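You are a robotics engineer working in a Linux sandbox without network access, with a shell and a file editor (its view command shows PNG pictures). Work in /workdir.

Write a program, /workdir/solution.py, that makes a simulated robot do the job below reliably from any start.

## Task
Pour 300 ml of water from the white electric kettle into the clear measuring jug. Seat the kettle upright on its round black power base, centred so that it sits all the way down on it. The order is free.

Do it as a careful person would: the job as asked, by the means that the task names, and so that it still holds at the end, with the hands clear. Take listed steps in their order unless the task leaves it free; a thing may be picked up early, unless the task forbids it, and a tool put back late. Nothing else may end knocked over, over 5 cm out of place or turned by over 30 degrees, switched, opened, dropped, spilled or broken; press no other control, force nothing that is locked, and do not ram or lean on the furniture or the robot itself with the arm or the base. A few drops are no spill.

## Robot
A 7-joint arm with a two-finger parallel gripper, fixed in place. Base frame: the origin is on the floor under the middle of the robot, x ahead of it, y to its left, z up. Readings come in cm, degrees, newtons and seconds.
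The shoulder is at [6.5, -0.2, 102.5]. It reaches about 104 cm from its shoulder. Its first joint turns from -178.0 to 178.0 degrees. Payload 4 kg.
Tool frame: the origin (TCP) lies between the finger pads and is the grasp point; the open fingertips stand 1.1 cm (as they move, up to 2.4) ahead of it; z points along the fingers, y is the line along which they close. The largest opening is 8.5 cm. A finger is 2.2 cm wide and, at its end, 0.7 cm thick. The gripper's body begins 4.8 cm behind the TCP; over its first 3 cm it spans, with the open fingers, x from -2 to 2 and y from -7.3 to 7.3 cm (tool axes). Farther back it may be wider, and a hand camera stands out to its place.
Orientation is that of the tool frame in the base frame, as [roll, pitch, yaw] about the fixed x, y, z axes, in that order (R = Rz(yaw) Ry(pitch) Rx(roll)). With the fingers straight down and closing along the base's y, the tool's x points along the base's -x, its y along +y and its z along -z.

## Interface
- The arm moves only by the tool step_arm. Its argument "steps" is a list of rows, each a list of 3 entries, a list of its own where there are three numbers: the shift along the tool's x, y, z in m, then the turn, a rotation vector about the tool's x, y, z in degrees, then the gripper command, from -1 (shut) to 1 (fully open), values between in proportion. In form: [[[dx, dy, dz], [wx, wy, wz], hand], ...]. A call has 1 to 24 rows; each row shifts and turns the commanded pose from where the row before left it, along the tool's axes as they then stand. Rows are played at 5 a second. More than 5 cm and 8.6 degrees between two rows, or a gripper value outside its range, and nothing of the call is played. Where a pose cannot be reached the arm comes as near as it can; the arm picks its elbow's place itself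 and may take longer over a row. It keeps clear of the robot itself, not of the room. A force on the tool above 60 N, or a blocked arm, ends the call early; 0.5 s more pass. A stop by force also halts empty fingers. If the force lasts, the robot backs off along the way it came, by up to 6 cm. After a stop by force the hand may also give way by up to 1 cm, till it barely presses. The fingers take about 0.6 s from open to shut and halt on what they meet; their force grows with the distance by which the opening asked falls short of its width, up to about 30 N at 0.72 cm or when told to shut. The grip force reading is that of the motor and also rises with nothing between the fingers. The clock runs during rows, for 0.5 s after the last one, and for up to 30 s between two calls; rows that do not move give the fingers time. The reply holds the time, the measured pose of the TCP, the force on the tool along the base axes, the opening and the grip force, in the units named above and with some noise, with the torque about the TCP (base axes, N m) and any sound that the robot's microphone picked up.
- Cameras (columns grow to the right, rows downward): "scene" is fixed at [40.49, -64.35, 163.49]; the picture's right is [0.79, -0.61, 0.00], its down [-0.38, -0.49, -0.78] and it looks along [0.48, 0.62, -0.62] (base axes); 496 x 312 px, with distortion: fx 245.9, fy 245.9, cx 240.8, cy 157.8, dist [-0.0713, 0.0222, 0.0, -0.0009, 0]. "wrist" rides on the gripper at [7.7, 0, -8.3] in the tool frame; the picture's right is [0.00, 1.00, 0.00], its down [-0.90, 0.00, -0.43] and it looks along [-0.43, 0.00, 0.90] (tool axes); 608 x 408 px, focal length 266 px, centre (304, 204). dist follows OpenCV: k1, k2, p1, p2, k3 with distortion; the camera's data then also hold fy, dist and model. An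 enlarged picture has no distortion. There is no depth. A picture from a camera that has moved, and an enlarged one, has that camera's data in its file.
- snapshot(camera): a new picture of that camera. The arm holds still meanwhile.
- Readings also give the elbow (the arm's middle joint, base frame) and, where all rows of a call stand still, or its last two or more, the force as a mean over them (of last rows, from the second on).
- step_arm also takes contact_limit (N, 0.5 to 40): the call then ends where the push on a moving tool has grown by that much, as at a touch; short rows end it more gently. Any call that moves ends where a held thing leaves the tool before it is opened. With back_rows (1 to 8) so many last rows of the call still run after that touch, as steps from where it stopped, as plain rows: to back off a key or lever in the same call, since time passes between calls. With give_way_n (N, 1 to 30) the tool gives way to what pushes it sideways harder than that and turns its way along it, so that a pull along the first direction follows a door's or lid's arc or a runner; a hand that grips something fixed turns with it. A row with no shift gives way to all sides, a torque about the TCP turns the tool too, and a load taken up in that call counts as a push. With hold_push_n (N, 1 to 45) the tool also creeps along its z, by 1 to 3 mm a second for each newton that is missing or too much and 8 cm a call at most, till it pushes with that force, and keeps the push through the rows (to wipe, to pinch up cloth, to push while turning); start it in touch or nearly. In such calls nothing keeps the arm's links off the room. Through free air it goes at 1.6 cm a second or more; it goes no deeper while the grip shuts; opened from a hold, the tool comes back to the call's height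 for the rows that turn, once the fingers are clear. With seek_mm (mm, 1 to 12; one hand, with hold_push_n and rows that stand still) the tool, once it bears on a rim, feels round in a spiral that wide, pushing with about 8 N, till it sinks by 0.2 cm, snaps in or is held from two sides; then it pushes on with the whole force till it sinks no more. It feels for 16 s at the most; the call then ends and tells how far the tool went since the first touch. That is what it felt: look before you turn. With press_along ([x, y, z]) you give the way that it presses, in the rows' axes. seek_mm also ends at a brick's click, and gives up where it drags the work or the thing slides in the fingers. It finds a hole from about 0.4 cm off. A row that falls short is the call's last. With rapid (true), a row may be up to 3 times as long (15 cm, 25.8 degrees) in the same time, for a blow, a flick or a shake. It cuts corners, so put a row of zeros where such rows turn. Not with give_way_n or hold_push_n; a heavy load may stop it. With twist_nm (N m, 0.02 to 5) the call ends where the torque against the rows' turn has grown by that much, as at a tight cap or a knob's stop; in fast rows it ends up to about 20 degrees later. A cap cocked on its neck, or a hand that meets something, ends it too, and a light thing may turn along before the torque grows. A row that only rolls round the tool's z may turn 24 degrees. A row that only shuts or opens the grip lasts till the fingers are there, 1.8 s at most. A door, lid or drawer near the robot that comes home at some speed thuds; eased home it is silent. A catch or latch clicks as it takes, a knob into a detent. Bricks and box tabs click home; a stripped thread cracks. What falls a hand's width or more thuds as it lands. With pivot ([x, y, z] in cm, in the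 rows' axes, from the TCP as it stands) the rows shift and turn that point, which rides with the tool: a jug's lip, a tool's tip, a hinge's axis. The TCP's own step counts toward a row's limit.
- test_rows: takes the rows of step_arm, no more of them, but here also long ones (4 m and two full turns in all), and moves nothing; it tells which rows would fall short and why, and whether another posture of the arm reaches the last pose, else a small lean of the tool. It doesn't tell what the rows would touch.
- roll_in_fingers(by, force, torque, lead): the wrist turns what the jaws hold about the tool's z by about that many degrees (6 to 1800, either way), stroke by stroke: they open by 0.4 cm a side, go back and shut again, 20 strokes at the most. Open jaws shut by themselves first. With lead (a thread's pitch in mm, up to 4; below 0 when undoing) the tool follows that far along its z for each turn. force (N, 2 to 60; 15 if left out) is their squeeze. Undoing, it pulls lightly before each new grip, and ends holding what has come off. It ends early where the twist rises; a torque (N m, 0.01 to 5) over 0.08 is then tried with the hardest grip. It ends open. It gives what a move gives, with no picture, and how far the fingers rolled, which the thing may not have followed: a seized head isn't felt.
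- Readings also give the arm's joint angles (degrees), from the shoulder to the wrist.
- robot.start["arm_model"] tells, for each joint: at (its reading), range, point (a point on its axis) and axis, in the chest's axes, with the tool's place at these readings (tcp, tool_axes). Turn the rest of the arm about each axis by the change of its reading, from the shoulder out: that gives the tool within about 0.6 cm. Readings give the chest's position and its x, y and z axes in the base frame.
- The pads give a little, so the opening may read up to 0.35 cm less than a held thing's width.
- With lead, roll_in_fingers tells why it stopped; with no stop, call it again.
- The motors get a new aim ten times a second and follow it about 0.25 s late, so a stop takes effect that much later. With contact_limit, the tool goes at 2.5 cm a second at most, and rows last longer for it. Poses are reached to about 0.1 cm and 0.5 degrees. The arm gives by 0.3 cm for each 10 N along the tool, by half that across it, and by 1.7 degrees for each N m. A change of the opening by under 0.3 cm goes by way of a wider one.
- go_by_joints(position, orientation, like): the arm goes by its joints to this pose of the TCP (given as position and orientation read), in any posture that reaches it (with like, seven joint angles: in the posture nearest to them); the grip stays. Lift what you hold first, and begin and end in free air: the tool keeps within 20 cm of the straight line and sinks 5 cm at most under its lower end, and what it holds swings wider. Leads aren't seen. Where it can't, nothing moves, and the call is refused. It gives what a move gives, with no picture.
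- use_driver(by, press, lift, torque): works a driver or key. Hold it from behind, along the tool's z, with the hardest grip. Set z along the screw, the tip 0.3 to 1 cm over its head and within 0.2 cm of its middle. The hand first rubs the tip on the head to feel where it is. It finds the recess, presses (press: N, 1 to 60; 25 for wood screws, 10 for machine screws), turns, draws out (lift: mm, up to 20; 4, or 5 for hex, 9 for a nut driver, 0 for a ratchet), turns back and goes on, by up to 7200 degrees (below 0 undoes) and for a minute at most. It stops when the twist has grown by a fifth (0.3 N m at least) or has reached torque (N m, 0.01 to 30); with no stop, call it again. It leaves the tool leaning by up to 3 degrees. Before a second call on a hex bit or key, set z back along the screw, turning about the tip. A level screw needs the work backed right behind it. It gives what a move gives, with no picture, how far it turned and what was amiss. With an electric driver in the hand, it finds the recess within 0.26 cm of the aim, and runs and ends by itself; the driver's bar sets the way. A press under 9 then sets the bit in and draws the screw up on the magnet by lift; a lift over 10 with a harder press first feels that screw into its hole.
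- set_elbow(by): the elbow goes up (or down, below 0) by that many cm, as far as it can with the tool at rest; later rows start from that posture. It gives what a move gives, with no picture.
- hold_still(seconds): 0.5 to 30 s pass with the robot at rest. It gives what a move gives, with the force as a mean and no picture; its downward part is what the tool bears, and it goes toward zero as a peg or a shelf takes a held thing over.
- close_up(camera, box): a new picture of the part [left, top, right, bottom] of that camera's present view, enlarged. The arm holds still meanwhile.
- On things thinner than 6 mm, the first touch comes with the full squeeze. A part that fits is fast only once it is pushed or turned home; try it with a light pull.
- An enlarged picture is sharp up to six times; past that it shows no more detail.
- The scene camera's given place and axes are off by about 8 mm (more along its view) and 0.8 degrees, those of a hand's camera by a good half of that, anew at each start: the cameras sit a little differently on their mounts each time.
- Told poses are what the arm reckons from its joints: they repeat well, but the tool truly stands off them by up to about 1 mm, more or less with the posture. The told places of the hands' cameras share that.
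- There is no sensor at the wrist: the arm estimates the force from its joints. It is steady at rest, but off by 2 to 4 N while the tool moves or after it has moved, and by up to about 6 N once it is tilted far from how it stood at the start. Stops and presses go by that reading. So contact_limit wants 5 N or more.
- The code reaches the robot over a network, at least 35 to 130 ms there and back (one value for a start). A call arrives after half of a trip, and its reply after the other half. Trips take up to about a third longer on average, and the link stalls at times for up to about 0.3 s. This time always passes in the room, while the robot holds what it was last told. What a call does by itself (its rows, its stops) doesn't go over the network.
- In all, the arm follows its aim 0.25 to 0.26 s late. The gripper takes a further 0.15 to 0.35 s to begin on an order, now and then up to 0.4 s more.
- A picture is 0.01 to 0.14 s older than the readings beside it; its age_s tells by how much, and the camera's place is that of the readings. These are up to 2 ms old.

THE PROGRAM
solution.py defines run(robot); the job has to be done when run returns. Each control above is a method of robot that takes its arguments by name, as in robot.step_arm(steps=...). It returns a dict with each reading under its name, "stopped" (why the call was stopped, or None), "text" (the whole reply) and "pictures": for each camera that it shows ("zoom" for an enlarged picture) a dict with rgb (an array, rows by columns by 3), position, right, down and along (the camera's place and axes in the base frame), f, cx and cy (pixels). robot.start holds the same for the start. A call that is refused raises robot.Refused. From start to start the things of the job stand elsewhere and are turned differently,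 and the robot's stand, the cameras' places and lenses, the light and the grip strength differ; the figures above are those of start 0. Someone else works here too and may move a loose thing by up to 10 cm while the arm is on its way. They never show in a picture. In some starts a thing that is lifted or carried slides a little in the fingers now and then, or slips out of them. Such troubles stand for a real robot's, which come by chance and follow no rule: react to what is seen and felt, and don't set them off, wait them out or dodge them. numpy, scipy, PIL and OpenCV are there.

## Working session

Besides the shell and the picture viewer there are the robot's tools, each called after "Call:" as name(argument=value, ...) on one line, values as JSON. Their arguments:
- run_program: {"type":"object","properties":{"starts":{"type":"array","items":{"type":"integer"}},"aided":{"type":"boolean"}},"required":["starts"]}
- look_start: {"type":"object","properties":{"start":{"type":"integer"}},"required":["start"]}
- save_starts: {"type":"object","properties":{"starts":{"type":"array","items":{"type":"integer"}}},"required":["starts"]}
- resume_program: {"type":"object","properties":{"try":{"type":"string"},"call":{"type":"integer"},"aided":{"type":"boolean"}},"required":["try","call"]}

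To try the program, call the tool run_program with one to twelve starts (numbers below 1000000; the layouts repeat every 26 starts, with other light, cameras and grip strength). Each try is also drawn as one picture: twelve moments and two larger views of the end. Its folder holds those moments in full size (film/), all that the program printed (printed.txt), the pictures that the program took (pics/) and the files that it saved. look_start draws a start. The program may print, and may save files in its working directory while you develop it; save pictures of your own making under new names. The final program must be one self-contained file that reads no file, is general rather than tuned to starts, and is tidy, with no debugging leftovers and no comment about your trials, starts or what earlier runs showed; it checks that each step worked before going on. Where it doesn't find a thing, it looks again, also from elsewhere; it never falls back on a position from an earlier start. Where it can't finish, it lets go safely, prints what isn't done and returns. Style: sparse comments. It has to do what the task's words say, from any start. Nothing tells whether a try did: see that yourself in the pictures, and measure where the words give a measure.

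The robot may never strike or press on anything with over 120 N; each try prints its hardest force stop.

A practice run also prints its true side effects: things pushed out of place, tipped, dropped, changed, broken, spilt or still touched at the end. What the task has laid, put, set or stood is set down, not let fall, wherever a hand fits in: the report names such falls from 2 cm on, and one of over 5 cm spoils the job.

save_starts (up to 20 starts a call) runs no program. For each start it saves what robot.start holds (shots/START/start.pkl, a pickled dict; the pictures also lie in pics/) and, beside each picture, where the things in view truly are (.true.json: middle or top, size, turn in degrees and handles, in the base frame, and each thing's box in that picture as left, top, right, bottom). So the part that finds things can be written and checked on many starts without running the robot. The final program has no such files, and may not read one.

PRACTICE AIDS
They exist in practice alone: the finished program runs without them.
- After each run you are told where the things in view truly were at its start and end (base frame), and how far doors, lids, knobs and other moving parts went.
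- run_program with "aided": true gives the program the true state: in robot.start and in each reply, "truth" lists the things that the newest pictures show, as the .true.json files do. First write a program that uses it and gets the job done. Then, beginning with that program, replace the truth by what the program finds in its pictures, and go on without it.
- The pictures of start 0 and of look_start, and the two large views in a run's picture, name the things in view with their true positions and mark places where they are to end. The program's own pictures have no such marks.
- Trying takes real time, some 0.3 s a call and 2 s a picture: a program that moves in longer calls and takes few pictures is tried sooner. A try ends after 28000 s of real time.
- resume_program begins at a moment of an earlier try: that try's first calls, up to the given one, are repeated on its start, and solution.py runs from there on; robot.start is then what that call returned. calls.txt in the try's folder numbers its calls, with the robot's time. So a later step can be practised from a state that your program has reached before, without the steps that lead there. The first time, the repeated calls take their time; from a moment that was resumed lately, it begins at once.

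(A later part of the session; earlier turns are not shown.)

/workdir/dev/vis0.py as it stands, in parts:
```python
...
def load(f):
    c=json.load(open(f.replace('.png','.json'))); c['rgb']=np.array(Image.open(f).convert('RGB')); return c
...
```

View /workdir/pics/m.png

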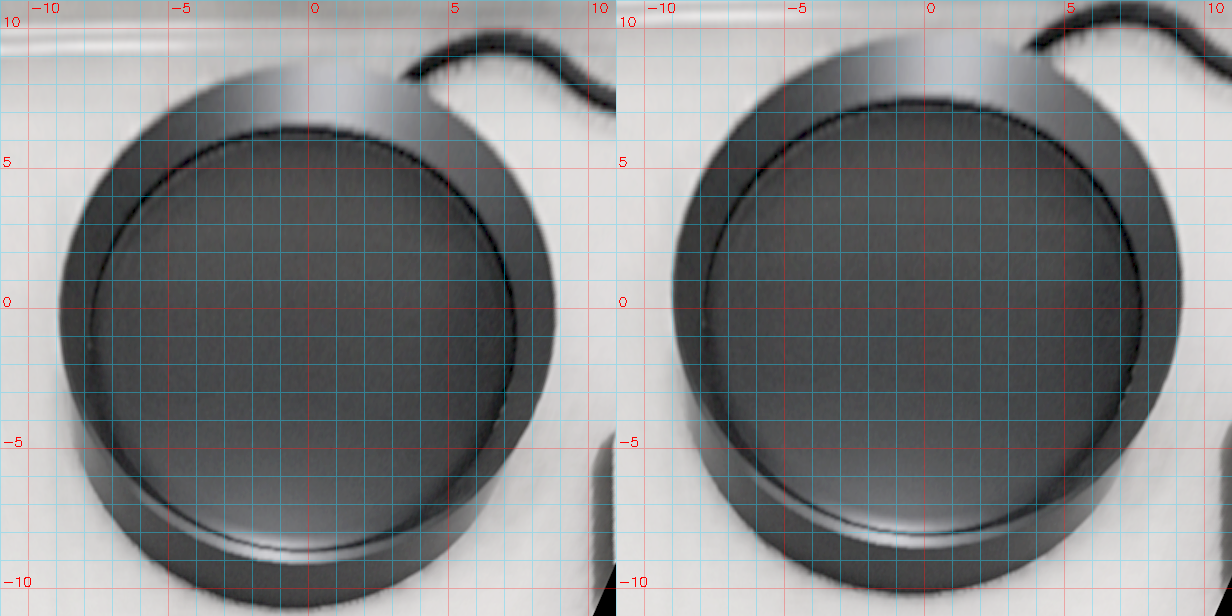

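```bash
cd /workdir/dev; cat > p0_head.py <<'E'
"""Pour 300 ml from the kettle into the measuring jug, then seat the kettle on its base.

Lengths are in cm and angles in degrees, in the robot's base frame.
"""
import cv2
import numpy as np
from scipy.optimize import least_squares
from scipy.spatial.transform import Rotation

UP = np.array([0.0, 0.0, 1.0])
COUNTER = 88.0


class Trouble(Exception):
    """A step did not work."""


def turn(vector):
    return Rotation.from_rotvec(vector, degrees=True).as_matrix()


def turn_of(matrix):
    return Rotation.from_matrix(matrix).as_rotvec(degrees=True)


def level_dir(angle):
    a = np.radians(angle)
    return np.stack([np.cos(a), np.sin(a), np.zeros_like(a)], -1)


def bearing(vector):
    return np.degrees(np.arctan2(vector[1], vector[0]))


def wrap(angle):
    return (angle + 180) % 360 - 180


def pose(position, axes=np.eye(3)):
    out = np.eye(4)
    out[:3, :3], out[:3, 3] = axes, position
    return out


def apply(frame, points):
    return np.asarray(points) @ frame[:3, :3].T + frame[:3, 3]


def shifted(frame, by):
    return pose(frame[:3, 3] + by, frame[:3, :3])


def tool_axes(heading, dip):
    """Fingers point along heading, dip degrees below level, the camera on top."""
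    return turn(heading * UP) @ turn([0, 90 + dip, 0]) @ turn(180 * UP)


def between(a, b, count):
    """count poses on the straight way from a to b, the last being b."""
    t = np.arange(1, count + 1)[:, None] / count
    out = np.tile(np.eye(4), (count, 1, 1))
    out[:, :3, :3] = a[:3, :3] @ turn(t * turn_of(a[:3, :3].T @ b[:3, :3]))
    out[:, :3, 3] = a[:3, 3] + t * (b[:3, 3] - a[:3, 3])
    return out


def densify(start, stops, cm, degrees):
    out = []
    for stop in stops:
        shift = np.linalg.norm(stop[:3, 3] - start[:3, 3])
        angle = np.linalg.norm(turn_of(start[:3, :3].T @ stop[:3, :3]))
        out.extend(between(start, stop, int(np.ceil(max(shift / cm, angle / degrees, 0.01) - 1e-6))))
        start = stop
    return out
E
cat > p1_kin.py <<'E'


class Kinematics:
    """The arm's model; every method works on many postures at once."""

    def __init__(self, start):
        model = start["arm_model"]
        chest = pose(start["chest position"], np.array(start["chest axes"]).T)
        self.at = np.array(model["at"])
        self.low, self.high = np.array(model["range"]).T
        self.points = apply(chest, model["point"])
        self.axes = np.array(model["axis"]) @ chest[:3, :3].T
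        self.axes /= np.linalg.norm(self.axes, axis=1, keepdims=True)
        self.tool = chest @ pose(model["tcp"], turn(turn_of(np.array(model["tool_axes"]).T)))
        self.cross = np.cross(np.eye(3), self.axes[:, None])
        self.shoulder = self.points[1]

    def forward(self, q):
        """Tool poses, and the joints' points and axes."""
        angle = np.radians(q - self.at)[..., None, None]
        steps = np.eye(3) + np.sin(angle) * self.cross + (1 - np.cos(angle)) * (self.cross @ self.cross)
        frame = np.tile(np.eye(4), (len(q), 1, 1))
        points, axes = np.empty((2, len(q), 7, 3))
        for i in range(7):
            points[:, i] = frame[:, :3, :3] @ self.points[i] + frame[:, :3, 3]
            axes[:, i] = frame[:, :3, :3] @ self.axes[i]
            frame[:, :3, :3] = frame[:, :3, :3] @ steps[:, i]
            frame[:, :3, 3] = points[:, i] - frame[:, :3, :3] @ self.points[i]
        return frame @ self.tool, points, axes

    def solve(self, goals, q, rounds):
        """The least joint motion that reaches the goals, and whether it got there."""
        for _ in range(rounds):
            now, points, axes = self.forward(q)
            spin = Rotation.from_matrix(goals[..., :3, :3] @ now[:, :3, :3].transpose(0, 2, 1)).as_rotvec()
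            error = np.c_[(goals[..., :3, 3] - now[:, :3, 3]) / 30, spin]
            size = np.linalg.norm(error, axis=1)
            error *= np.minimum(1, 0.5 / (size + 1e-9))[:, None]
            jac = np.concatenate([np.cross(axes, now[:, None, :3, 3] - points) / 30, axes], 2)
            gain = np.linalg.solve(jac.transpose(0, 2, 1) @ jac + 1e-3 * np.eye(6), error[..., None])
            q = q + np.degrees(jac @ gain)[..., 0]
        return q, size < 0.02

    def margin(self, q):
        """Degrees left to the nearest joint limit; a nearly straight elbow counts as one."""
        room = np.minimum(q - self.low, self.high - q)
        room[..., 3] = np.minimum(2 * (self.high[3] - q[..., 3]), q[..., 3] - 15)
        return room.min(-1)

    def postures(self, goal, now):
        """Elbow-up postures for one pose, with the wrist either way round."""
        wrist = goal[:3, 3] - 31 * goal[:3, 2] - self.shoulder
        seeds = [now] + [[-bearing(wrist) * -self.axes[0, 2] + swing, 10, swing, 90, a, b, 0]
                         for swing in (-50, -20, 0, 20, 50) for a in (-90, 0, 90) for b in (-60, 60)]
        q, ok = self.solve(goal, np.array(seeds, float), 25)
        q = q[ok]
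        q = wrap(np.r_[q, q * [1, 1, 1, 1, 1, -1, 1] + [0, 0, 0, 0, 180, 0, 180]])
        elbow = self.forward(q)[1][:, 3]
        return q[(self.margin(q) > 3) & (elbow[:, 2] > self.shoulder[2] + 15)]
E
cat > p2_arm.py <<'E'


class Arm:
    """Moves the tool to absolute poses and keeps track of the commanded one."""

    def __init__(self, robot):
        self.robot = robot
        self.kin = Kinematics(robot.start)
        self.reply = robot.start
        self.aim = self.measured()
        self.grip = 1.0

    def measured(self):
        axes = Rotation.from_euler("xyz", self.reply["orientation"], degrees=True).as_matrix()
        return pose(self.reply["position"], axes)

    def joints(self):
        return np.array(self.reply["joint angles"], float)

    def rows(self, poses):
        rows, before = [], self.aim
        for after in poses:
            step = np.linalg.inv(before) @ after
            rows.append([(step[:3, 3] / 100).tolist(), turn_of(step[:3, :3]).tolist(), self.grip])
            before = after
        return rows

    def follow(self, stops, cm=4.0, degrees=8.0, settle=0, **options):
        """Go through the stops at so much a row; False if the way was cut short."""
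        poses = densify(self.aim, stops, cm, degrees)
        poses += poses[-1:] * settle
        for i in range(0, len(poses), 24):
            part = poses[i:i + 24]
            self.reply = self.robot.step_arm(steps=self.rows(part), **options)
            if self.reply["stopped"] or "out of reach" in self.reply["text"]:
                self.aim = self.measured()
                return False
            self.aim = part[-1]
        return True

    def reachable(self, stops):
        return "every row is in reach" in self.robot.test_rows(steps=self.rows(stops))["text"]

    def fingers(self, opening):
        self.grip = float(np.clip(opening / 4.25 - 1, -1, 1))
        self.reply = self.robot.step_arm(steps=self.rows([self.aim]))

    def travel(self, goal, q=None):
        """Take the empty hand to a pose in free air, by joints where rows cannot get there."""
        now = self.joints()
        if q is None:
            options = self.kin.postures(goal, now)
            if not len(options):
                return False
            q = options[np.argmin(np.abs(options - now).sum(1) - 3 * np.minimum(self.kin.margin(options), 30))]
        count = int(np.clip(np.abs(q - now).max() / 20 + 1, 1, 22))
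        way = self.kin.forward(np.linspace(now, q, count + 1)[1:])[0]
        way[-1] = goal
        way[:, 2, 3] = np.maximum(way[:, 2, 3], min(self.aim[2, 3], goal[2, 3]))
        if self.reachable(way) and self.follow(way) and np.abs(self.joints() - q).max() < 60:
            return True
        try:
            angles = Rotation.from_matrix(goal[:3, :3]).as_euler("xyz", degrees=True)
            self.reply = self.robot.go_by_joints(position=goal[:3, 3].tolist(), orientation=angles.tolist(),
                                                 like=q.tolist())
        except self.robot.Refused:
            return False
        self.aim = self.measured()
        return not self.reply["stopped"]
E
cat > dbg.py <<'E'

import pickle, time
def things(d):
    out={}
    for t in d['truth']: out.setdefault(t['name'],{}).update(t)
    return out
def kettle_truth(d):
    k=things(d)['electric kettle']
    c=np.array(k['centre'])-3.15*level_dir(k['yaw']); c[2]=k['foot_top_z'][0]
    return c,k['yaw']
def jug_truth(d):
    k=things(d)['measuring jug']
    c=np.array(k['centre'])-1.4*level_dir(k['yaw']); c[2]=88
    return c,k['yaw']
E
cat > e7.py <<'E'
def run(robot):
    A=Arm(robot); log=[]
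    def shot(tag,target=None,rad=0):
        r=robot.snapshot(camera='wrist'); p=r['pictures']['wrist']
        log.append((tag,p,A.reply['position'],A.reply['orientation'],A.reply['joint angles'],r['truth'],A.reply['width']))
        print(tag,A.reply['t'],A.reply['joint angles'])
        if target is not None:
            d=np.array(target)-p['position'];z=d@p['along'];x=p['cx']+p['f']*(d@p['right'])/z;y=p['cy']+p['f']*(d@p['down'])/z;h=rad*p['f']/z
            r=robot.close_up(camera='wrist',box=[float(max(0,x-1.49*h)),float(max(0,y-h)),float(min(608,x+1.49*h)),float(min(408,y+h))])
            log.append((tag+'z',r['pictures']['zoom'],A.reply['position'],A.reply['orientation'],A.reply['joint angles'],r['truth'],A.reply['width']))
    def cam(pos,heading,dip):
        R=tool_axes(heading,dip); return pose(np.array(pos)-R@[7.7,0,-8.3],R)
    try:
        print(A.travel(pose([40,8,136],tool_axes(5,52)))); shot('over')
        c,yaw=kettle_truth(A.reply); J,_=jug_truth(A.reply); B=np.array(things(A.reply)['kettle base']['top'])
        b=bearing(B-[6,0,0])+10
        print(A.travel(cam(B-22*level_dir(b)+32*UP,b,42))); shot('base',B,14)
        b=bearing(J-[6,0,0])-55
        print(A.travel(cam(J-28*level_dir(b)+42*UP,b,42))); shot('jug',J+7*UP,12)
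        b=bearing(c-[6,0,0])
        print(A.travel(cam(c-5*level_dir(b)+55*UP,b,55))); shot('kettle',c+15*UP,16)
        s=1 if abs(wrap(yaw+90-b))<90 else -1
        g=pose(c+12.5*level_dir(yaw)+12.5*UP,tool_axes(yaw+90*s,45))
        print(A.travel(shifted(g,-6*g[:3,2]+14*UP-4*level_dir(yaw)))); shot('pre1')
        print(A.follow([shifted(g,-8*g[:3,2]+2*UP)])); shot('pre2')
        A.fingers(5.5); A.fingers(5.5); shot('pre3')
        A.fingers(0); print(A.reply['grasp_force'],A.reply['width'])
    finally:
        pickle.dump(log,open('log.pkl','wb'))
E
cat p0_head.py p1_kin.py p2_arm.py dbg.py e7.py > ../solution.py
cat > t2.py <<'E'
exec(open('../solution.py').read())
print(tool_axes(0,45).round(2))
st=pickle.load(open('../shots/0/start.pkl','rb')); K=Kinematics(st)
t=time.time(); q=K.postures(pose([40,8,136],tool_axes(5,52)),np.array(st['joint angles'])); print(time.time()-t, len(q)); print(q.round()[::4])
print(K.forward(np.array([st['joint angles']]))[0].round(2), K.axes[0])
E
python3 t2.py
```

```text
[[ 0.71  0.    0.71]
 [ 0.   -1.    0.  ]
 [ 0.71  0.   -0.71]]
0.008620738983154297 50
[[  18.  -14.   -3.   71.    9.   86.  -13.]
 [ -45.  -19.  -31.   70.  -20.   88.   11.]
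 [  -4.  -14.  -14.   71.    0.   85.   -6.]
 [  55.  -16.   17.   71. -156.  -89.  155.]
 [  24.  -14.    1.   71.   11.   86.  -15.]
 [  49.  -15.   14.   71.   21.   89.  -23.]
 [  -7.  -14.  -16.   71.   -1.   85.   -5.]
 [  18.  -14.   -3.   71. -171.  -86.  167.]
 [ -45.  -19.  -31.   70.  160.  -88. -169.]
 [  55.  -16.   17.   71.   24.   89.  -25.]
 [  72.  -18.   24.   72.   31.   93.  -31.]
 [  49.  -15.   14.   71. -159.  -89.  157.]
 [  48.  -15.   13.   71. -159.  -88.  157.]]
[[[ -1.    -0.    -0.    23.03]
  [ -0.     1.     0.    29.71]
  [  0.     0.    -1.   123.6 ]
  [  0.     0.     0.     1.  ]]] [0. 0. 1.]
```

Call:
run_program(starts=[12,19,20,6,23,0,10,4], aided=true)

```text
start 12: the program ran to its end; ended at 39 s after 25 calls; force stops 0; side effects: none; picture: runs/013_start12/film.png
truly, at the start (base frame, cm): electric kettle middle [41.2, 44.7, 97.8], turned 12.0 degrees; measuring jug middle [45.4, 1.5, 95.2], turned 72.0 degrees; kettle base top [90.2, 13.2, 91.0], turned -83.0 degrees; kettle lid middle [38.4, 44.1, 107.9], turned to -0.0 degrees (shut 0.0, open 82.0); kettle switch middle [45.6, 35.8, 90.2], turned to -0.0 degrees (shut 0.0, open 14.0)
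truly, at the end (base frame, cm): electric kettle middle [41.2, 44.7, 97.8], turned 12.0 degrees; measuring jug middle [45.4, 1.5, 95.2], turned 72.0 degrees; kettle base top [90.2, 13.2, 91.0], turned -83.0 degrees; kettle lid middle [38.4, 44.1, 107.9], turned to -0.0 degrees (shut 0.0, open 82.0); kettle switch middle [45.6, 35.8, 90.2], turned to -0.0 degrees (shut 0.0, open 14.0); teaspoon middle [61.0, 39.5, 88.7], turned -82.0 degrees; tumbler middle [74.2, 40.5, 95.0], turned -90.0 degrees; dish brush middle [60.7, 62.0, 90.0], turned -91.0 degrees; tumbler middle [74.2, 50.0, 95.0], turned -90.0 degrees; top drawer middle [53.8, 32.5, 76.6], slid to 0.0 (shut 0.0, open 47.5); dish rack middle [82.5, 54.0, 94.3], turned -90.0 degrees
truly, parts that move: kettle lid turns from 0 (shut) to 82 (open) degrees: -0 at the start, -0 to -0 on the way, -0 at the end; kettle switch turns from 0 (shut) to 14 (open) degrees: -0 at the start, -0 to -0 on the way, -0 at the end; kitchen scale tare button slides from 0 (shut) to 2 (open) mm: -0 at the start, -0 to -0 on the way, -0 at the end; lunch box lid turns from 0 (shut) to 105 (open) degrees: -0 at the start, -0 to -0 on the way, -0 at the end; top drawer slides from 0 (shut) to 475 (open) mm: 0 at the start, 0 to 0 on the way, 0 at the end
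True
over 5.5 [40.0, -14.7, 9.2, 71.6, 17.8, 87.4, -20.5]
True
base 9.0 [18.3, 18.5, 27.1, 91.6, -48.3, 34.7, 54.7]
True
jug 15.6 [100.3, 16.3, 33.8, 82.3, -147.2, -108.4, 63.5]
True
kettle 22.3 [163.3, -19.4, 75.0, 65.8, -144.9, -85.5, 157.8]
True
pre1 33.6 [167.8, -49.7, 86.7, 64.6, -156.1, -74.1, -138.6]
True
pre2 34.9 [166.1, -59.2, 90.1, 71.8, -150.4, -65.7, -133.8]
pre3 37.1 [166.1, -59.1, 90.1, 72.0, -150.4, -65.6, -134.0]
32.7 0.0

start 19: the program ran to its end; ended at 31 s after 25 calls; force stops 0; side effects: none; picture: runs/013_start19/film.png
truly, at the start (base frame, cm): electric kettle middle [34.4, 22.3, 97.8], turned -90.0 degrees; measuring jug middle [31.8, -7.6, 95.2], turned 162.0 degrees; kettle base top [82.7, 0.8, 90.0], turned -114.0 degrees; dish cloth middle [40.9, -26.3, 89.4], its own corners [[38.8, -22.6, 88.1], [35.0, -28.3, 88.1], [48.1, -33.5, 88.1], [50.4, -14.9, 88.1]], 30% lying open; kitchen scale tare button middle [57.5, -18.6, 89.9], slid to -0.0 (shut 0.0, open 0.2); kettle lid middle [34.5, 25.1, 107.9], turned to -0.0 degrees (shut 0.0, open 82.0)
truly, at the end (base frame, cm): electric kettle middle [34.4, 22.3, 97.8], turned -90.0 degrees; measuring jug middle [31.8, -7.6, 95.2], turned 162.0 degrees; kettle base top [82.7, 0.8, 90.0], turned -114.0 degrees; kettle lid middle [34.5, 25.1, 107.9], turned to -0.0 degrees (shut 0.0, open 82.0); kettle switch middle [24.7, 20.0, 90.2], turned to -0.0 degrees (shut 0.0, open 14.0); teaspoon middle [51.0, 29.5, 88.7], turned -82.0 degrees; top drawer middle [43.8, 22.5, 76.6], slid to 0.0 (shut 0.0, open 47.5); tumbler middle [64.2, 30.5, 95.0], turned -90.0 degrees
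truly, parts that move: kitchen scale tare button slides from 0 (shut) to 2 (open) mm: -0 at the start, -0 to -0 on the way, -0 at the end; kettle lid turns from 0 (shut) to 82 (open) degrees: -0 at the start, -0 to -0 on the way, -0 at the end; lunch box lid turns from 0 (shut) to 105 (open) degrees: -0 at the start, -0 to -0 on the way, -0 at the end; kettle switch turns from 0 (shut) to 14 (open) degrees: -0 at the start, -0 to -0 on the way, -0 at the end; top drawer slides from 0 (shut) to 475 (open) mm: 0 at the start, 0 to 0 on the way, 0 at the end
True
over 5.5 [29.7, -14.0, 3.8, 71.0, 13.5, 86.8, -17.0]
True
base 9.7 [15.1, 7.5, 31.1, 107.4, -49.5, 29.5, 61.2]
False
jug 16.2 [108.0, 69.5, 138.7, 85.3, -15.3, 110.1, -44.5]
True
kettle 22.6 [100.4, -24.5, 22.5, 81.4, 28.4, 90.4, -27.2]
True
pre1 25.9 [82.5, -20.0, 0.3, 112.4, 45.1, 82.6, -86.1]
True
pre2 27.2 [81.6, -22.9, -2.6, 134.0, 47.4, 71.0, -101.2]
pre3 29.5 [81.7, -22.9, -2.4, 133.8, 47.2, 71.0, -100.8]
26.7 0.0

start 20: the program ran to its end; ended at 42 s after 26 calls; force stops 0; side effects: none; picture: runs/013_start20/film.png
truly, at the start (base frame, cm): electric kettle middle [37.0, 25.9, 97.8], turned 175.0 degrees; measuring jug middle [40.2, -3.9, 95.2], turned -174.0 degrees; kettle base top [87.1, 8.5, 90.6], turned 125.0 degrees; dish cloth middle [45.9, -16.3, 89.4], its own corners [[43.8, -12.6, 88.1], [40.0, -18.3, 88.1], [53.1, -23.5, 88.1], [55.4, -4.9, 88.1]], 30% lying open; kettle lid middle [39.8, 25.6, 107.9], turned to -0.0 degrees (shut 0.0, open 82.0); kitchen scale tare button middle [61.6, -9.0, 89.9], slid to -0.0 (shut 0.0, open 0.2)
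truly, at the end (base frame, cm): electric kettle middle [37.0, 25.9, 97.8], turned 175.0 degrees; measuring jug middle [40.2, -3.9, 95.2], turned -174.0 degrees; kettle base top [87.1, 8.5, 90.6], turned 125.0 degrees; kettle lid middle [39.8, 25.6, 107.9], turned to -0.0 degrees (shut 0.0, open 82.0); kettle switch middle [35.4, 35.7, 90.2], turned to -0.0 degrees (shut 0.0, open 14.0); teaspoon middle [56.0, 39.5, 88.7], turned -82.0 degrees; top drawer middle [48.8, 32.5, 76.6], slid to 0.0 (shut 0.0, open 47.5)
truly, parts that move: kettle lid turns from 0 (shut) to 82 (open) degrees: -0 at the start, -0 to -0 on the way, -0 at the end; kitchen scale tare button slides from 0 (shut) to 2 (open) mm: -0 at the start, -0 to -0 on the way, -0 at the end; lunch box lid turns from 0 (shut) to 105 (open) degrees: -0 at the start, -0 to -0 on the way, -0 at the end; kettle switch turns from 0 (shut) to 14 (open) degrees: -0 at the start, -0 to -0 on the way, -0 at the end; top drawer slides from 0 (shut) to 475 (open) mm: 0 at the start, 0 to 0 on the way, 0 at the end
True
over 5.6 [35.7, -14.3, 7.1, 71.2, 16.0, 87.3, -18.7]
True
base 9.8 [17.9, 13.8, 29.2, 98.9, -49.7, 32.2, 58.4]
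True
jug 16.2 [104.8, 16.3, 42.4, 83.9, -149.7, -109.7, 62.0]
True
kettle 20.1 [116.7, -24.8, 35.6, 78.8, -142.7, -91.7, 148.3]
True
pre1 37.1 [61.3, -18.5, 42.3, 107.8, -30.5, 68.8, 73.4]
True
pre2 38.5 [61.4, -22.5, 44.3, 129.5, -33.1, 53.0, 85.3]
pre3 40.6 [61.4, -22.3, 44.3, 129.3, -33.1, 53.0, 85.2]
19.3 0.0

start 6: the program ran to its end; ended at 30 s after 24 calls; force stops 0; side effects: none; picture: runs/013_start6/film.png
truly, at the start (base frame, cm): electric kettle middle [45.3, -3.2, 97.8], turned -142.0 degrees; measuring jug middle [24.2, -19.7, 95.2], turned 1.0 degrees; kettle base top [69.2, -47.9, 89.7], turned -127.0 degrees; dish cloth middle [13.9, -44.0, 89.4], its own corners [[15.0, -39.9, 88.1], [8.3, -41.2, 88.1], [13.8, -54.2, 88.1], [28.7, -42.6, 88.1]], 30% lying open; kitchen scale tare button middle [31.8, -50.1, 89.9], slid to -0.0 (shut 0.0, open 0.2); teapot lid middle [29.6, -68.5, 100.9], turned -45.0 degrees
truly, at the end (base frame, cm): electric kettle middle [45.3, -3.2, 97.8], turned -142.0 degrees; measuring jug middle [24.2, -19.7, 95.2], turned 1.0 degrees; kettle base top [69.2, -47.9, 89.7], turned -127.0 degrees; kettle lid middle [47.6, -1.5, 107.9], turned to -0.0 degrees (shut 0.0, open 82.0); kettle switch middle [37.5, 2.9, 90.2], turned to -0.0 degrees (shut 0.0, open 14.0); teaspoon middle [60.5, -11.7, 88.7], turned -127.0 degrees; top drawer middle [50.4, -11.5, 76.6], slid to 0.0 (shut 0.0, open 47.5); tumbler middle [70.5, -20.3, 95.0], turned -135.0 degrees; dish brush middle [76.2, 4.5, 90.0], turned -136.0 degrees
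truly, parts that move: kitchen scale tare button slides from 0 (shut) to 2 (open) mm: -0 at the start, -0 to -0 on the way, -0 at the end; kettle lid turns from 0 (shut) to 82 (open) degrees: -0 at the start, -0 to -0 on the way, -0 at the end; lunch box lid turns from 0 (shut) to 105 (open) degrees: -0 at the start, -0 to -0 on the way, -0 at the end; kettle switch turns from 0 (shut) to 14 (open) degrees: -0 at the start, -0 to -0 on the way, -0 at the end; top drawer slides from 0 (shut) to 475 (open) mm: 0 at the start, 0 to 0 on the way, 0 at the end
True
over 5.5 [-17.8, -15.3, -21.3, 70.5, -5.4, 85.6, -1.1]
True
base 10.4 [-42.6, 10.8, 8.3, 103.2, -44.3, 27.3, 56.2]
True
jug 17.7 [-101.0, -64.7, -49.5, 82.4, -11.8, 110.5, -54.5]
True
kettle 22.5 [-83.1, -23.8, -34.3, 77.4, -37.9, 93.6, 34.4]
True
pre1 24.9 [-98.2, -59.6, -33.5, 105.8, -39.8, 78.8, 5.5]
True
pre2 26.2 [-93.5, -67.2, -34.0, 127.0, -43.7, 68.1, 12.7]
pre3 28.2 [-93.6, -67.2, -34.0, 126.8, -43.6, 68.2, 12.6]
24.9 0.0

start 23: the program ran to its end; ended at 30 s after 25 calls; force stops 0; side effects: none; picture: runs/013_start23/film.png
truly, at the start (base frame, cm): electric kettle middle [58.7, -7.4, 97.8], turned -95.0 degrees; measuring jug middle [36.9, -36.2, 95.2], turned 27.0 degrees; kettle base top [76.2, -50.3, 89.7], turned -129.0 degrees; kettle lid middle [59.0, -4.6, 107.9], turned to -0.0 degrees (shut 0.0, open 82.0); kettle switch middle [48.9, -8.9, 90.2], turned to -0.0 degrees (shut 0.0, open 14.0); dish cloth middle [28.0, -51.0, 89.4], its own corners [[29.1, -46.9, 88.1], [22.4, -48.3, 88.1], [28.0, -61.2, 88.1], [42.8, -49.7, 88.1]], 30% lying open
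truly, at the end (base frame, cm): electric kettle middle [58.7, -7.4, 97.8], turned -95.0 degrees; measuring jug middle [36.9, -36.2, 95.2], turned 27.0 degrees; kettle base top [76.2, -50.3, 89.7], turned -129.0 degrees; kettle lid middle [59.0, -4.6, 107.9], turned to -0.0 degrees (shut 0.0, open 82.0); kettle switch middle [48.9, -8.9, 90.2], turned to -0.0 degrees (shut 0.0, open 14.0); teaspoon middle [74.6, -18.7, 88.7], turned -127.0 degrees; top drawer middle [64.6, -18.6, 76.6], slid to 0.0 (shut 0.0, open 47.5); tumbler middle [84.6, -27.3, 95.0], turned -135.0 degrees; tumbler middle [91.3, -20.6, 95.0], turned -135.0 degrees; dish brush middle [90.3, -2.6, 90.0], turned -136.0 degrees
truly, parts that move: kettle lid turns from 0 (shut) to 82 (open) degrees: -0 at the start, -0 to -0 on the way, -0 at the end; kettle switch turns from 0 (shut) to 14 (open) degrees: -0 at the start, -0 to -0 on the way, -0 at the end; kitchen scale tare button slides from 0 (shut) to 2 (open) mm: -0 at the start, -0 to -0 on the way, -0 at the end; top drawer slides from 0 (shut) to 475 (open) mm: 0 at the start, 0 to 0 on the way, 0 at the end
True
over 6.8 [9.2, -13.9, -7.3, 70.8, 5.5, 85.8, -10.5]
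True
base 11.3 [-33.4, 20.0, 17.5, 91.2, -46.4, 31.4, 54.4]
True
jug 17.2 [36.6, 20.0, 33.2, 77.6, -145.3, -101.7, 72.9]
True
kettle 22.8 [107.0, -25.4, 64.2, 67.7, -134.1, -91.1, 150.5]
True
pre1 24.6 [88.6, -40.7, 57.8, 102.3, -118.1, -64.3, 139.5]
True
pre2 25.8 [83.8, -47.9, 65.6, 118.3, -106.5, -52.4, 133.1]
pre3 28.2 [84.0, -47.7, 65.7, 118.2, -106.5, -52.5, 133.0]
15.1 0.0

start 0: the program ran to its end; ended at 33 s after 25 calls; force stops 0; side effects: none; picture: runs/013_start0/film.png
truly, at the start (base frame, cm): electric kettle middle [36.1, 23.8, 97.8], turned 27.0 degrees; measuring jug middle [41.1, -1.8, 95.2], turned 111.0 degrees; kettle base top [84.4, 7.7, 89.7], turned -79.0 degrees; kettle lid middle [33.6, 22.6, 107.9], turned to -0.0 degrees (shut 0.0, open 82.0); kettle switch middle [42.6, 16.2, 90.2], turned to -0.0 degrees (shut 0.0, open 14.0)
truly, at the end (base frame, cm): electric kettle middle [36.1, 23.8, 97.8], turned 27.0 degrees; measuring jug middle [41.1, -1.8, 95.2], turned 111.0 degrees; kettle base top [84.4, 7.7, 89.7], turned -79.0 degrees; kettle lid middle [33.6, 22.6, 107.9], turned to -0.0 degrees (shut 0.0, open 82.0); kettle switch middle [42.6, 16.2, 90.2], turned to -0.0 degrees (shut 0.0, open 14.0); teaspoon middle [56.0, 29.5, 88.7], turned -82.0 degrees; tumbler middle [69.2, 30.5, 95.0], turned -90.0 degrees; tumbler middle [69.2, 40.0, 95.0], turned -90.0 degrees; top drawer middle [48.8, 22.5, 76.6], slid to 0.0 (shut 0.0, open 47.5); dish brush middle [55.7, 52.0, 90.0], turned -91.0 degrees; dish rack middle [77.5, 44.0, 94.3], turned -90.0 degrees; kettle base middle [84.4, 7.7, 89.1], turned -79.0 degrees
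truly, parts that move: kettle lid turns from 0 (shut) to 82 (open) degrees: -0 at the start, -0 to -0 on the way, -0 at the end; kettle switch turns from 0 (shut) to 14 (open) degrees: -0 at the start, -0 to -0 on the way, -0 at the end; kitchen scale tare button slides from 0 (shut) to 2 (open) mm: -0 at the start, -0 to -0 on the way, -0 at the end; lunch box lid turns from 0 (shut) to 105 (open) degrees: -0 at the start, -0 to -0 on the way, -0 at the end; top drawer slides from 0 (shut) to 475 (open) mm: 0 at the start, 0 to 0 on the way, 0 at the end
True
over 5.6 [41.4, -14.6, 10.5, 71.3, 17.8, 87.7, -20.4]
True
base 9.4 [26.2, 11.5, 39.9, 104.8, -55.6, 32.4, 65.4]
True
jug 14.9 [104.8, 15.7, 40.0, 83.9, -149.4, -110.3, 60.7]
True
kettle 19.0 [119.4, -30.9, 20.5, 82.9, -138.8, -101.9, 137.4]
True
pre1 27.3 [145.1, -32.4, 113.6, 72.0, -16.1, 93.0, 88.5]
True
pre2 28.9 [149.6, -41.5, 118.3, 78.2, -9.6, 81.6, 94.3]
pre3 31.1 [149.6, -41.4, 118.3, 78.2, -9.6, 81.5, 94.2]
24.2 0.0

start 10: the program ran to its end; ended at 31 s after 25 calls; force stops 0; side effects: none; picture: runs/013_start10/film.png
truly, at the start (base frame, cm): electric kettle middle [35.8, 35.6, 97.8], turned 175.0 degrees; measuring jug middle [40.0, 15.3, 95.2], turned 178.0 degrees; kettle base top [77.8, 29.6, 89.7], turned 178.0 degrees; dish cloth middle [40.9, -6.3, 89.4], its own corners [[38.8, -2.6, 88.1], [35.0, -8.3, 88.1], [48.1, -13.5, 88.1], [50.4, 5.1, 88.1]], 30% lying open; kettle lid middle [38.6, 35.3, 107.9], turned to -0.0 degrees (shut 0.0, open 82.0); kitchen scale tare button middle [57.9, 2.0, 89.9], slid to -0.0 (shut 0.0, open 0.2); teapot lid middle [69.4, -12.5, 100.9], turned 0.0 degrees
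truly, at the end (base frame, cm): electric kettle middle [35.8, 35.6, 97.8], turned 175.0 degrees; measuring jug middle [40.0, 15.3, 95.2], turned 178.0 degrees; kettle base top [77.8, 29.6, 89.7], turned 178.0 degrees; kettle lid middle [38.6, 35.3, 107.9], turned to -0.0 degrees (shut 0.0, open 82.0); kettle switch middle [34.2, 45.4, 90.2], turned to -0.0 degrees (shut 0.0, open 14.0); teaspoon middle [51.0, 49.5, 88.7], turned -82.0 degrees; top drawer middle [43.8, 42.5, 76.6], slid to 0.0 (shut 0.0, open 47.5); dish cloth middle [40.9, -6.3, 89.4], its own corners [[38.8, -2.6, 88.1], [35.0, -8.3, 88.1], [48.1, -13.5, 88.1], [50.4, 5.1, 88.1]], 30% lying open
truly, parts that move: kettle lid turns from 0 (shut) to 82 (open) degrees: -0 at the start, -0 to -0 on the way, -0 at the end; kitchen scale tare button slides from 0 (shut) to 2 (open) mm: -0 at the start, -0 to -0 on the way, -0 at the end; lunch box lid turns from 0 (shut) to 105 (open) degrees: -0 at the start, -0 to -0 on the way, -0 at the end; kettle switch turns from 0 (shut) to 14 (open) degrees: -0 at the start, -0 to -0 on the way, -0 at the end; top drawer slides from 0 (shut) to 475 (open) mm: 0 at the start, 0 to 0 on the way, 0 at the end
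True
over 7.2 [52.1, -15.5, 15.5, 71.6, 22.5, 88.9, -24.4]
True
base 11.2 [45.2, 10.0, 41.9, 106.3, -54.6, 32.2, 65.1]
True
jug 17.1 [93.4, 15.5, -8.4, 81.4, -141.2, -115.5, 52.9]
True
kettle 23.9 [134.4, -20.0, 51.4, 73.5, -146.0, -86.9, 154.3]
True
pre1 26.0 [145.3, -52.7, 43.2, 106.7, -132.6, -68.9, 165.3]
True
pre2 27.2 [141.3, -55.5, 46.8, 128.1, -124.6, -53.9, 153.8]
pre3 29.1 [141.4, -55.4, 46.9, 128.1, -124.6, -53.9, 153.7]
26.9 0.0

start 4: the program ran to its end; ended at 28 s after 26 calls; force stops 0; side effects: none; picture: runs/013_start4/film.png
truly, at the start (base frame, cm): electric kettle middle [29.4, 39.0, 97.8], turned -88.0 degrees; measuring jug middle [31.0, 3.7, 95.2], turned -57.0 degrees; kettle base top [71.3, 14.3, 89.7], turned -96.0 degrees; kettle lid middle [29.4, 41.8, 107.9], turned to -0.0 degrees (shut 0.0, open 82.0); kettle switch middle [19.9, 36.2, 90.2], turned to -0.0 degrees (shut 0.0, open 14.0)
truly, at the end (base frame, cm): electric kettle middle [29.4, 39.0, 97.8], turned -88.0 degrees; measuring jug middle [31.0, 3.7, 95.2], turned -57.0 degrees; kettle base top [71.3, 14.3, 89.7], turned -96.0 degrees; kettle lid middle [29.4, 41.8, 107.9], turned to -0.0 degrees (shut 0.0, open 82.0); kettle switch middle [19.9, 36.2, 90.2], turned to -0.0 degrees (shut 0.0, open 14.0); teaspoon middle [51.0, 34.5, 88.7], turned -82.0 degrees; top drawer middle [43.8, 27.5, 76.6], slid to 0.0 (shut 0.0, open 47.5); dish brush middle [50.7, 57.0, 90.0], turned -91.0 degrees; tumbler middle [64.2, 35.5, 95.0], turned -90.0 degrees
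truly, parts that move: kettle lid turns from 0 (shut) to 82 (open) degrees: -0 at the start, -0 to -0 on the way, -0 at the end; kettle switch turns from 0 (shut) to 14 (open) degrees: -0 at the start, -0 to -0 on the way, -0 at the end; kitchen scale tare button slides from 0 (shut) to 2 (open) mm: -0 at the start, -0 to -0 on the way, -0 at the end; top drawer slides from 0 (shut) to 475 (open) mm: 0 at the start, 0 to 0 on the way, 0 at the end
True
over 6.8 [62.2, -16.5, 20.3, 71.8, 26.9, 90.4, -27.8]
True
base 9.1 [77.8, -21.2, 63.5, 121.5, 22.8, 21.6, -3.0]
True
jug 17.5 [157.6, 25.6, 78.6, 85.3, 17.5, 113.4, -114.4]
False
kettle 17.5 [157.6, 25.6, 78.6, 85.3, 17.5, 113.4, -114.4]
False
pre1 22.6 [147.5, 52.8, 128.5, 96.1, -25.1, 74.2, -23.3]
True
pre2 23.9 [154.1, 60.0, 127.0, 117.4, -29.6, 60.8, -21.1]
pre3 26.1 [154.0, 59.9, 127.0, 117.4, -29.6, 60.9, -21.2]
18.6 0.0
```

```bash
cd /workdir/runs; for d in $(ls | tail -8); do echo $d $(stat -c %y $d/solution.py | cut -c12-19) $(stat -c %y $d/printed.txt | cut -c12-19) $(stat -c %y $d | cut -c12-19) $(tail -1 $d/calls.txt) $(grep -c go_by $d/calls.txt); done
```

```text
013_start0 15:52:22 15:53:07 15:53:16 25 32.7 s step_arm 0
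013_start10 15:52:22 15:53:06 15:53:15 25 30.5 s step_arm 1
013_start12 15:52:54 15:53:41 15:53:52 25 38.6 s step_arm 1
013_start19 15:52:22 15:53:06 15:53:15 24 31.0 s step_arm 1
013_start20 15:52:54 15:53:42 15:53:52 26 42.1 s step_arm 1
013_start23 15:52:54 15:53:34 15:53:43 25 29.7 s step_arm 0
013_start4 15:52:53 15:53:36 15:53:45 24 27.8 s step_arm 1
013_start6 15:52:22 15:53:07 15:53:16 24 29.9 s step_arm 0
```

```bash
cd /workdir/dev; cat > show.py <<'E'
import pickle,sys,numpy as np
from PIL import Image,ImageDraw
def grid(items,cols,scale,out='/workdir/pics/m.png'):
    w=int(max(i.shape[1] for _,i in items)*scale);h=int(max(i.shape[0] for _,i in items)*scale)
    M=Image.new('RGB',(w*cols,h*((len(items)+cols-1)//cols)))
    for i,(t,a) in enumerate(items):
        im=Image.fromarray(a);k=min(w/im.width,h/im.height);im=im.resize((int(im.width*k),int(im.height*k)),Image.LANCZOS)
        ImageDraw.Draw(im).text((3,3),str(t),fill=(255,0,0));M.paste(im,((i%cols)*w,(i//cols)*h))
    M.save(out)
def logs(run): return {e[0]:e for e in pickle.load(open(f'/workdir/runs/{run}/log.pkl','rb'))}
E
python3 -c "
from show import *
it=[]
for s in (12,19,20,23):
    L=logs(f'013_start{s}')
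    it+=[(f'{s} {t}',L[t][1]['rgb']) for t in ('over','basez','jugz','pre1')]
grid(it,4,0.75)"
```

```text
(no output)
```

View /workdir/pics/m.png

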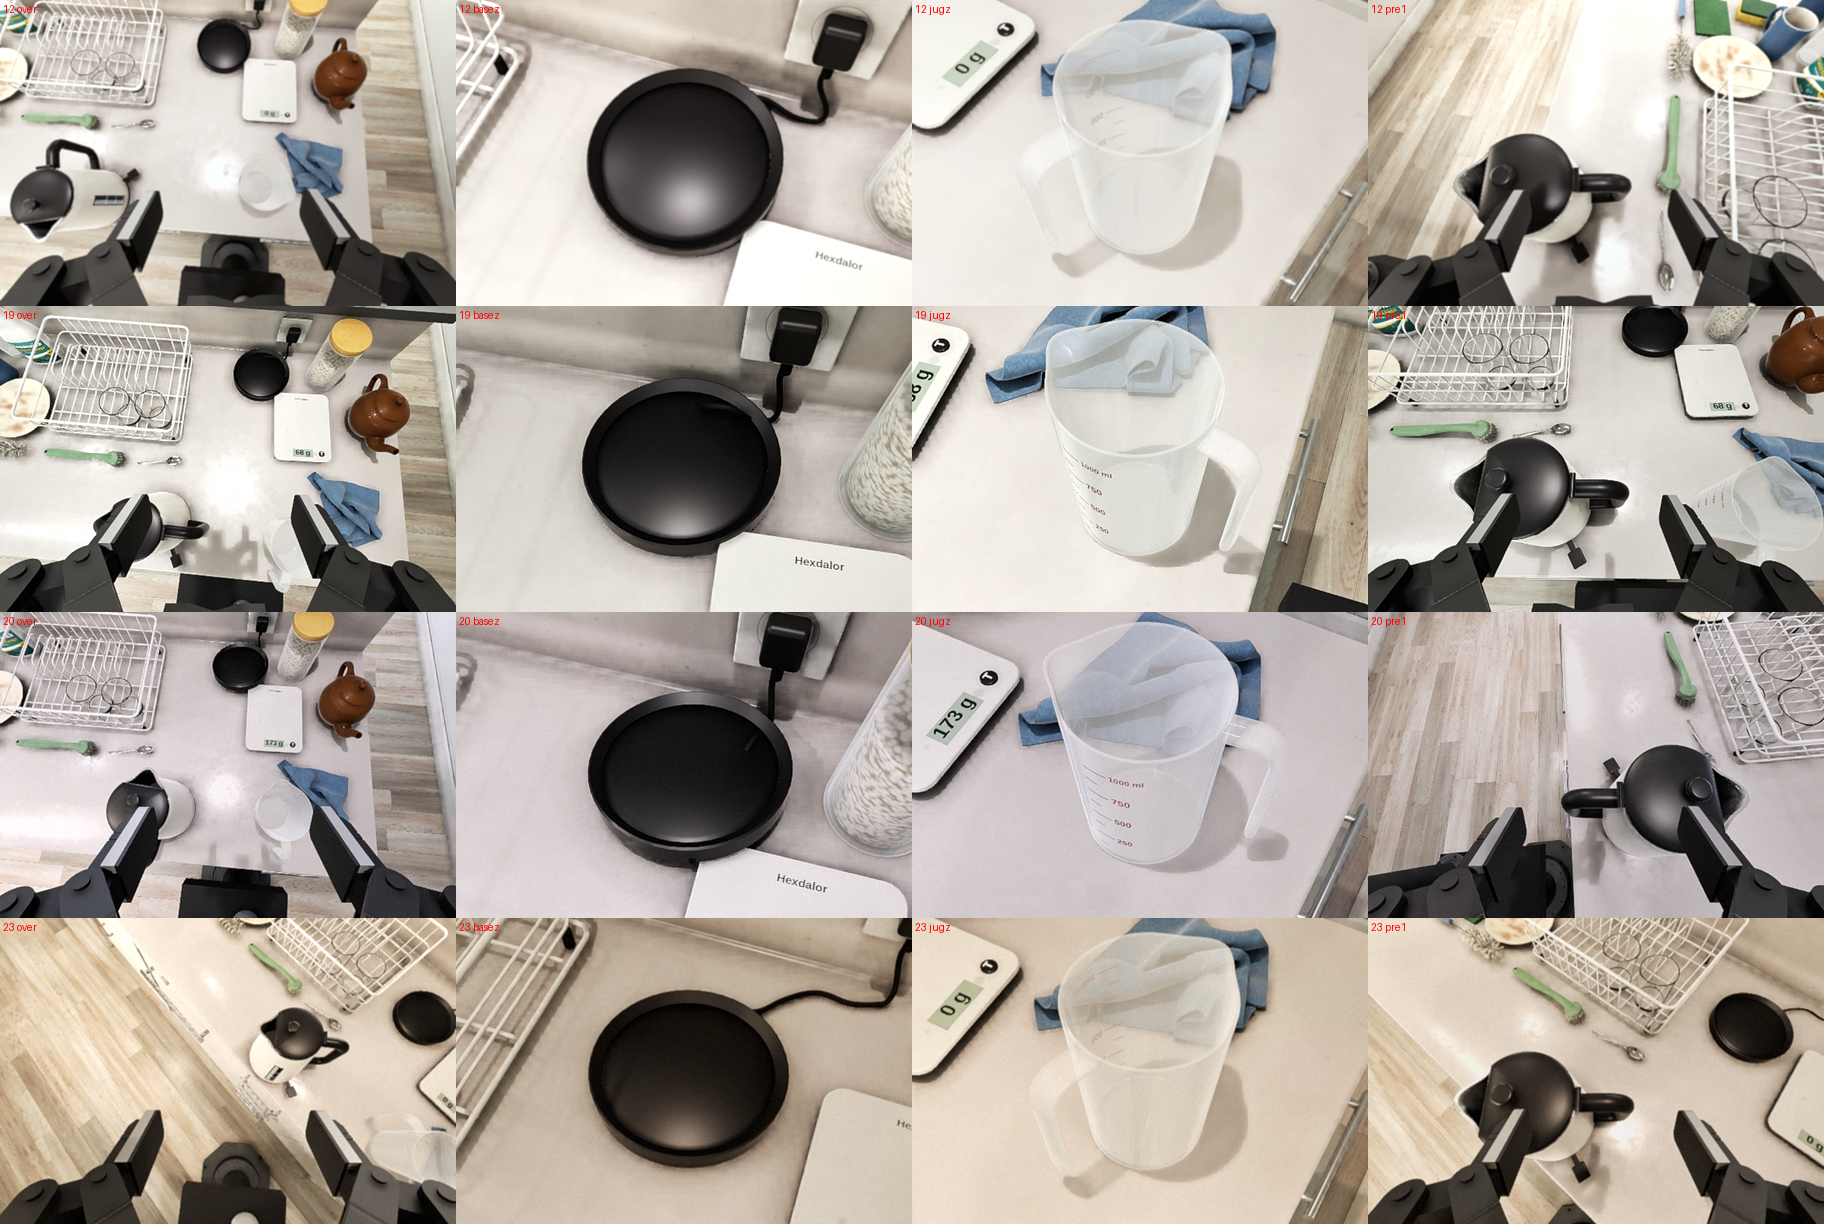

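```bash
cd /workdir/dev; python3 -c "
from show import *
for s in (12,19,20,23,0):
    L=logs(f'013_start{s}')
    print(s,[{k:v for k,v in t.items() if k not in('name','box')} for t in L['base'][5] if t['name'] in('kettle base','kitchen scale')])
"
cat >> dbg.py <<'E'
def rep(A,tag,sec=0.5):
    r=A.robot.hold_still(seconds=sec); A.reply=r
    k=things(r).get('electric kettle',{}) if 'truth' in r else {}
    print(tag,r['t'],'F',r['mean force'][2],'w',r['width'],r['grasp_force'],'K',k.get('centre'),k.get('yaw'),k.get('tilt'))
    return r
E
cat > e8.py <<'E'
def run(robot):
    A=Arm(robot)
    for dip,gz,deep in ((42,12.5,0),(52,11.6,0),(42,12.5,0.7),(52,11.6,-0.7)):
        c,yaw=kettle_truth(A.reply); b=bearing(c-[6,0,0])
        s=1 if abs(wrap(yaw+90-b))<90 else -1
        g=pose(c+12.55*level_dir(yaw)+gz*UP,tool_axes(yaw+90*s,dip)); g=shifted(g,deep*g[:3,2])
        if A.grip==1:
            A.travel(pose([40,8,136],tool_axes(5,52)))
            A.travel(shifted(g,-8*g[:3,2]+10*UP))
        A.grip=0.3
        A.follow([shifted(g,-7*g[:3,2])]); print(dip,gz,deep,A.follow([g],cm=1.5,contact_limit=8))
        A.fingers(0); rep(A,'shut')
        A.follow([shifted(g,7*UP)],cm=0.7); rep(A,'up',1.5)
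        if deep==0: robot.snapshot(camera='wrist'); robot.snapshot(camera='scene')
        A.follow([g],cm=0.6); A.fingers(5.5); A.follow([shifted(g,-7*g[:3,2])],cm=1.5)
E
cat p0_head.py p1_kin.py p2_arm.py dbg.py e8.py > ../solution.py
```

```text
12 [{'top': [90.2, 13.2, 91.0], 'size': [2.0, 2.0], 'yaw': -83.0}, {'centre': [76.1, -2.7, 88.9], 'size': [17.0, 22.0, 1.8], 'yaw': -89.0, 'tilt': 0, 'foot_top_z': [88.0, 89.8]}, {'centre': [90.3, 13.2, 90.5], 'size': [17.9, 17.9, 2.3], 'yaw': -83.0, 'tilt': 10, 'foot_top_z': [87.6, 93.4]}]
19 [{'top': [82.7, 0.8, 90.0], 'size': [2.0, 2.0], 'yaw': -114.0}, {'centre': [65.9, -12.8, 88.9], 'size': [17.0, 22.0, 1.8], 'yaw': -88.0, 'tilt': 0, 'foot_top_z': [88.0, 89.8]}, {'centre': [82.7, 0.8, 89.5], 'size': [17.9, 17.9, 2.3], 'yaw': -114.0, 'tilt': 2, 'foot_top_z': [87.8, 91.1]}]
20 [{'top': [87.1, 8.5, 90.6], 'size': [2.0, 2.0], 'yaw': 125.0}, {'centre': [70.2, -3.4, 88.9], 'size': [17.0, 22.0, 1.8], 'yaw': -89.0, 'tilt': 0, 'foot_top_z': [88.0, 89.8]}, {'centre': [87.1, 8.4, 90.1], 'size': [17.9, 17.9, 2.3], 'yaw': 125.0, 'tilt': 7, 'foot_top_z': [87.8, 92.3]}]
23 [{'top': [76.2, -50.3, 89.7], 'size': [2.0, 2.0], 'yaw': -129.0}, {'centre': [55.9, -59.4, 88.9], 'size': [17.0, 22.0, 1.8], 'yaw': -135.0, 'tilt': 0, 'foot_top_z': [88.0, 89.8]}, {'centre': [76.2, -50.3, 89.1], 'size': [17.9, 17.9, 2.3], 'yaw': -129.0, 'tilt': 0, 'foot_top_z': [88.0, 90.3]}]
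0 [{'top': [84.4, 7.7, 89.7], 'size': [2.0, 2.0], 'yaw': -79.0}, {'centre': [71.5, -12.5, 88.9], 'size': [17.0, 22.0, 1.8], 'yaw': -90.0, 'tilt': 0, 'foot_top_z': [88.0, 89.8]}, {'centre': [84.4, 7.7, 89.1], 'size': [17.9, 17.9, 2.3], 'yaw': -79.0, 'tilt': 0, 'foot_top_z': [88.0, 90.3]}]
```

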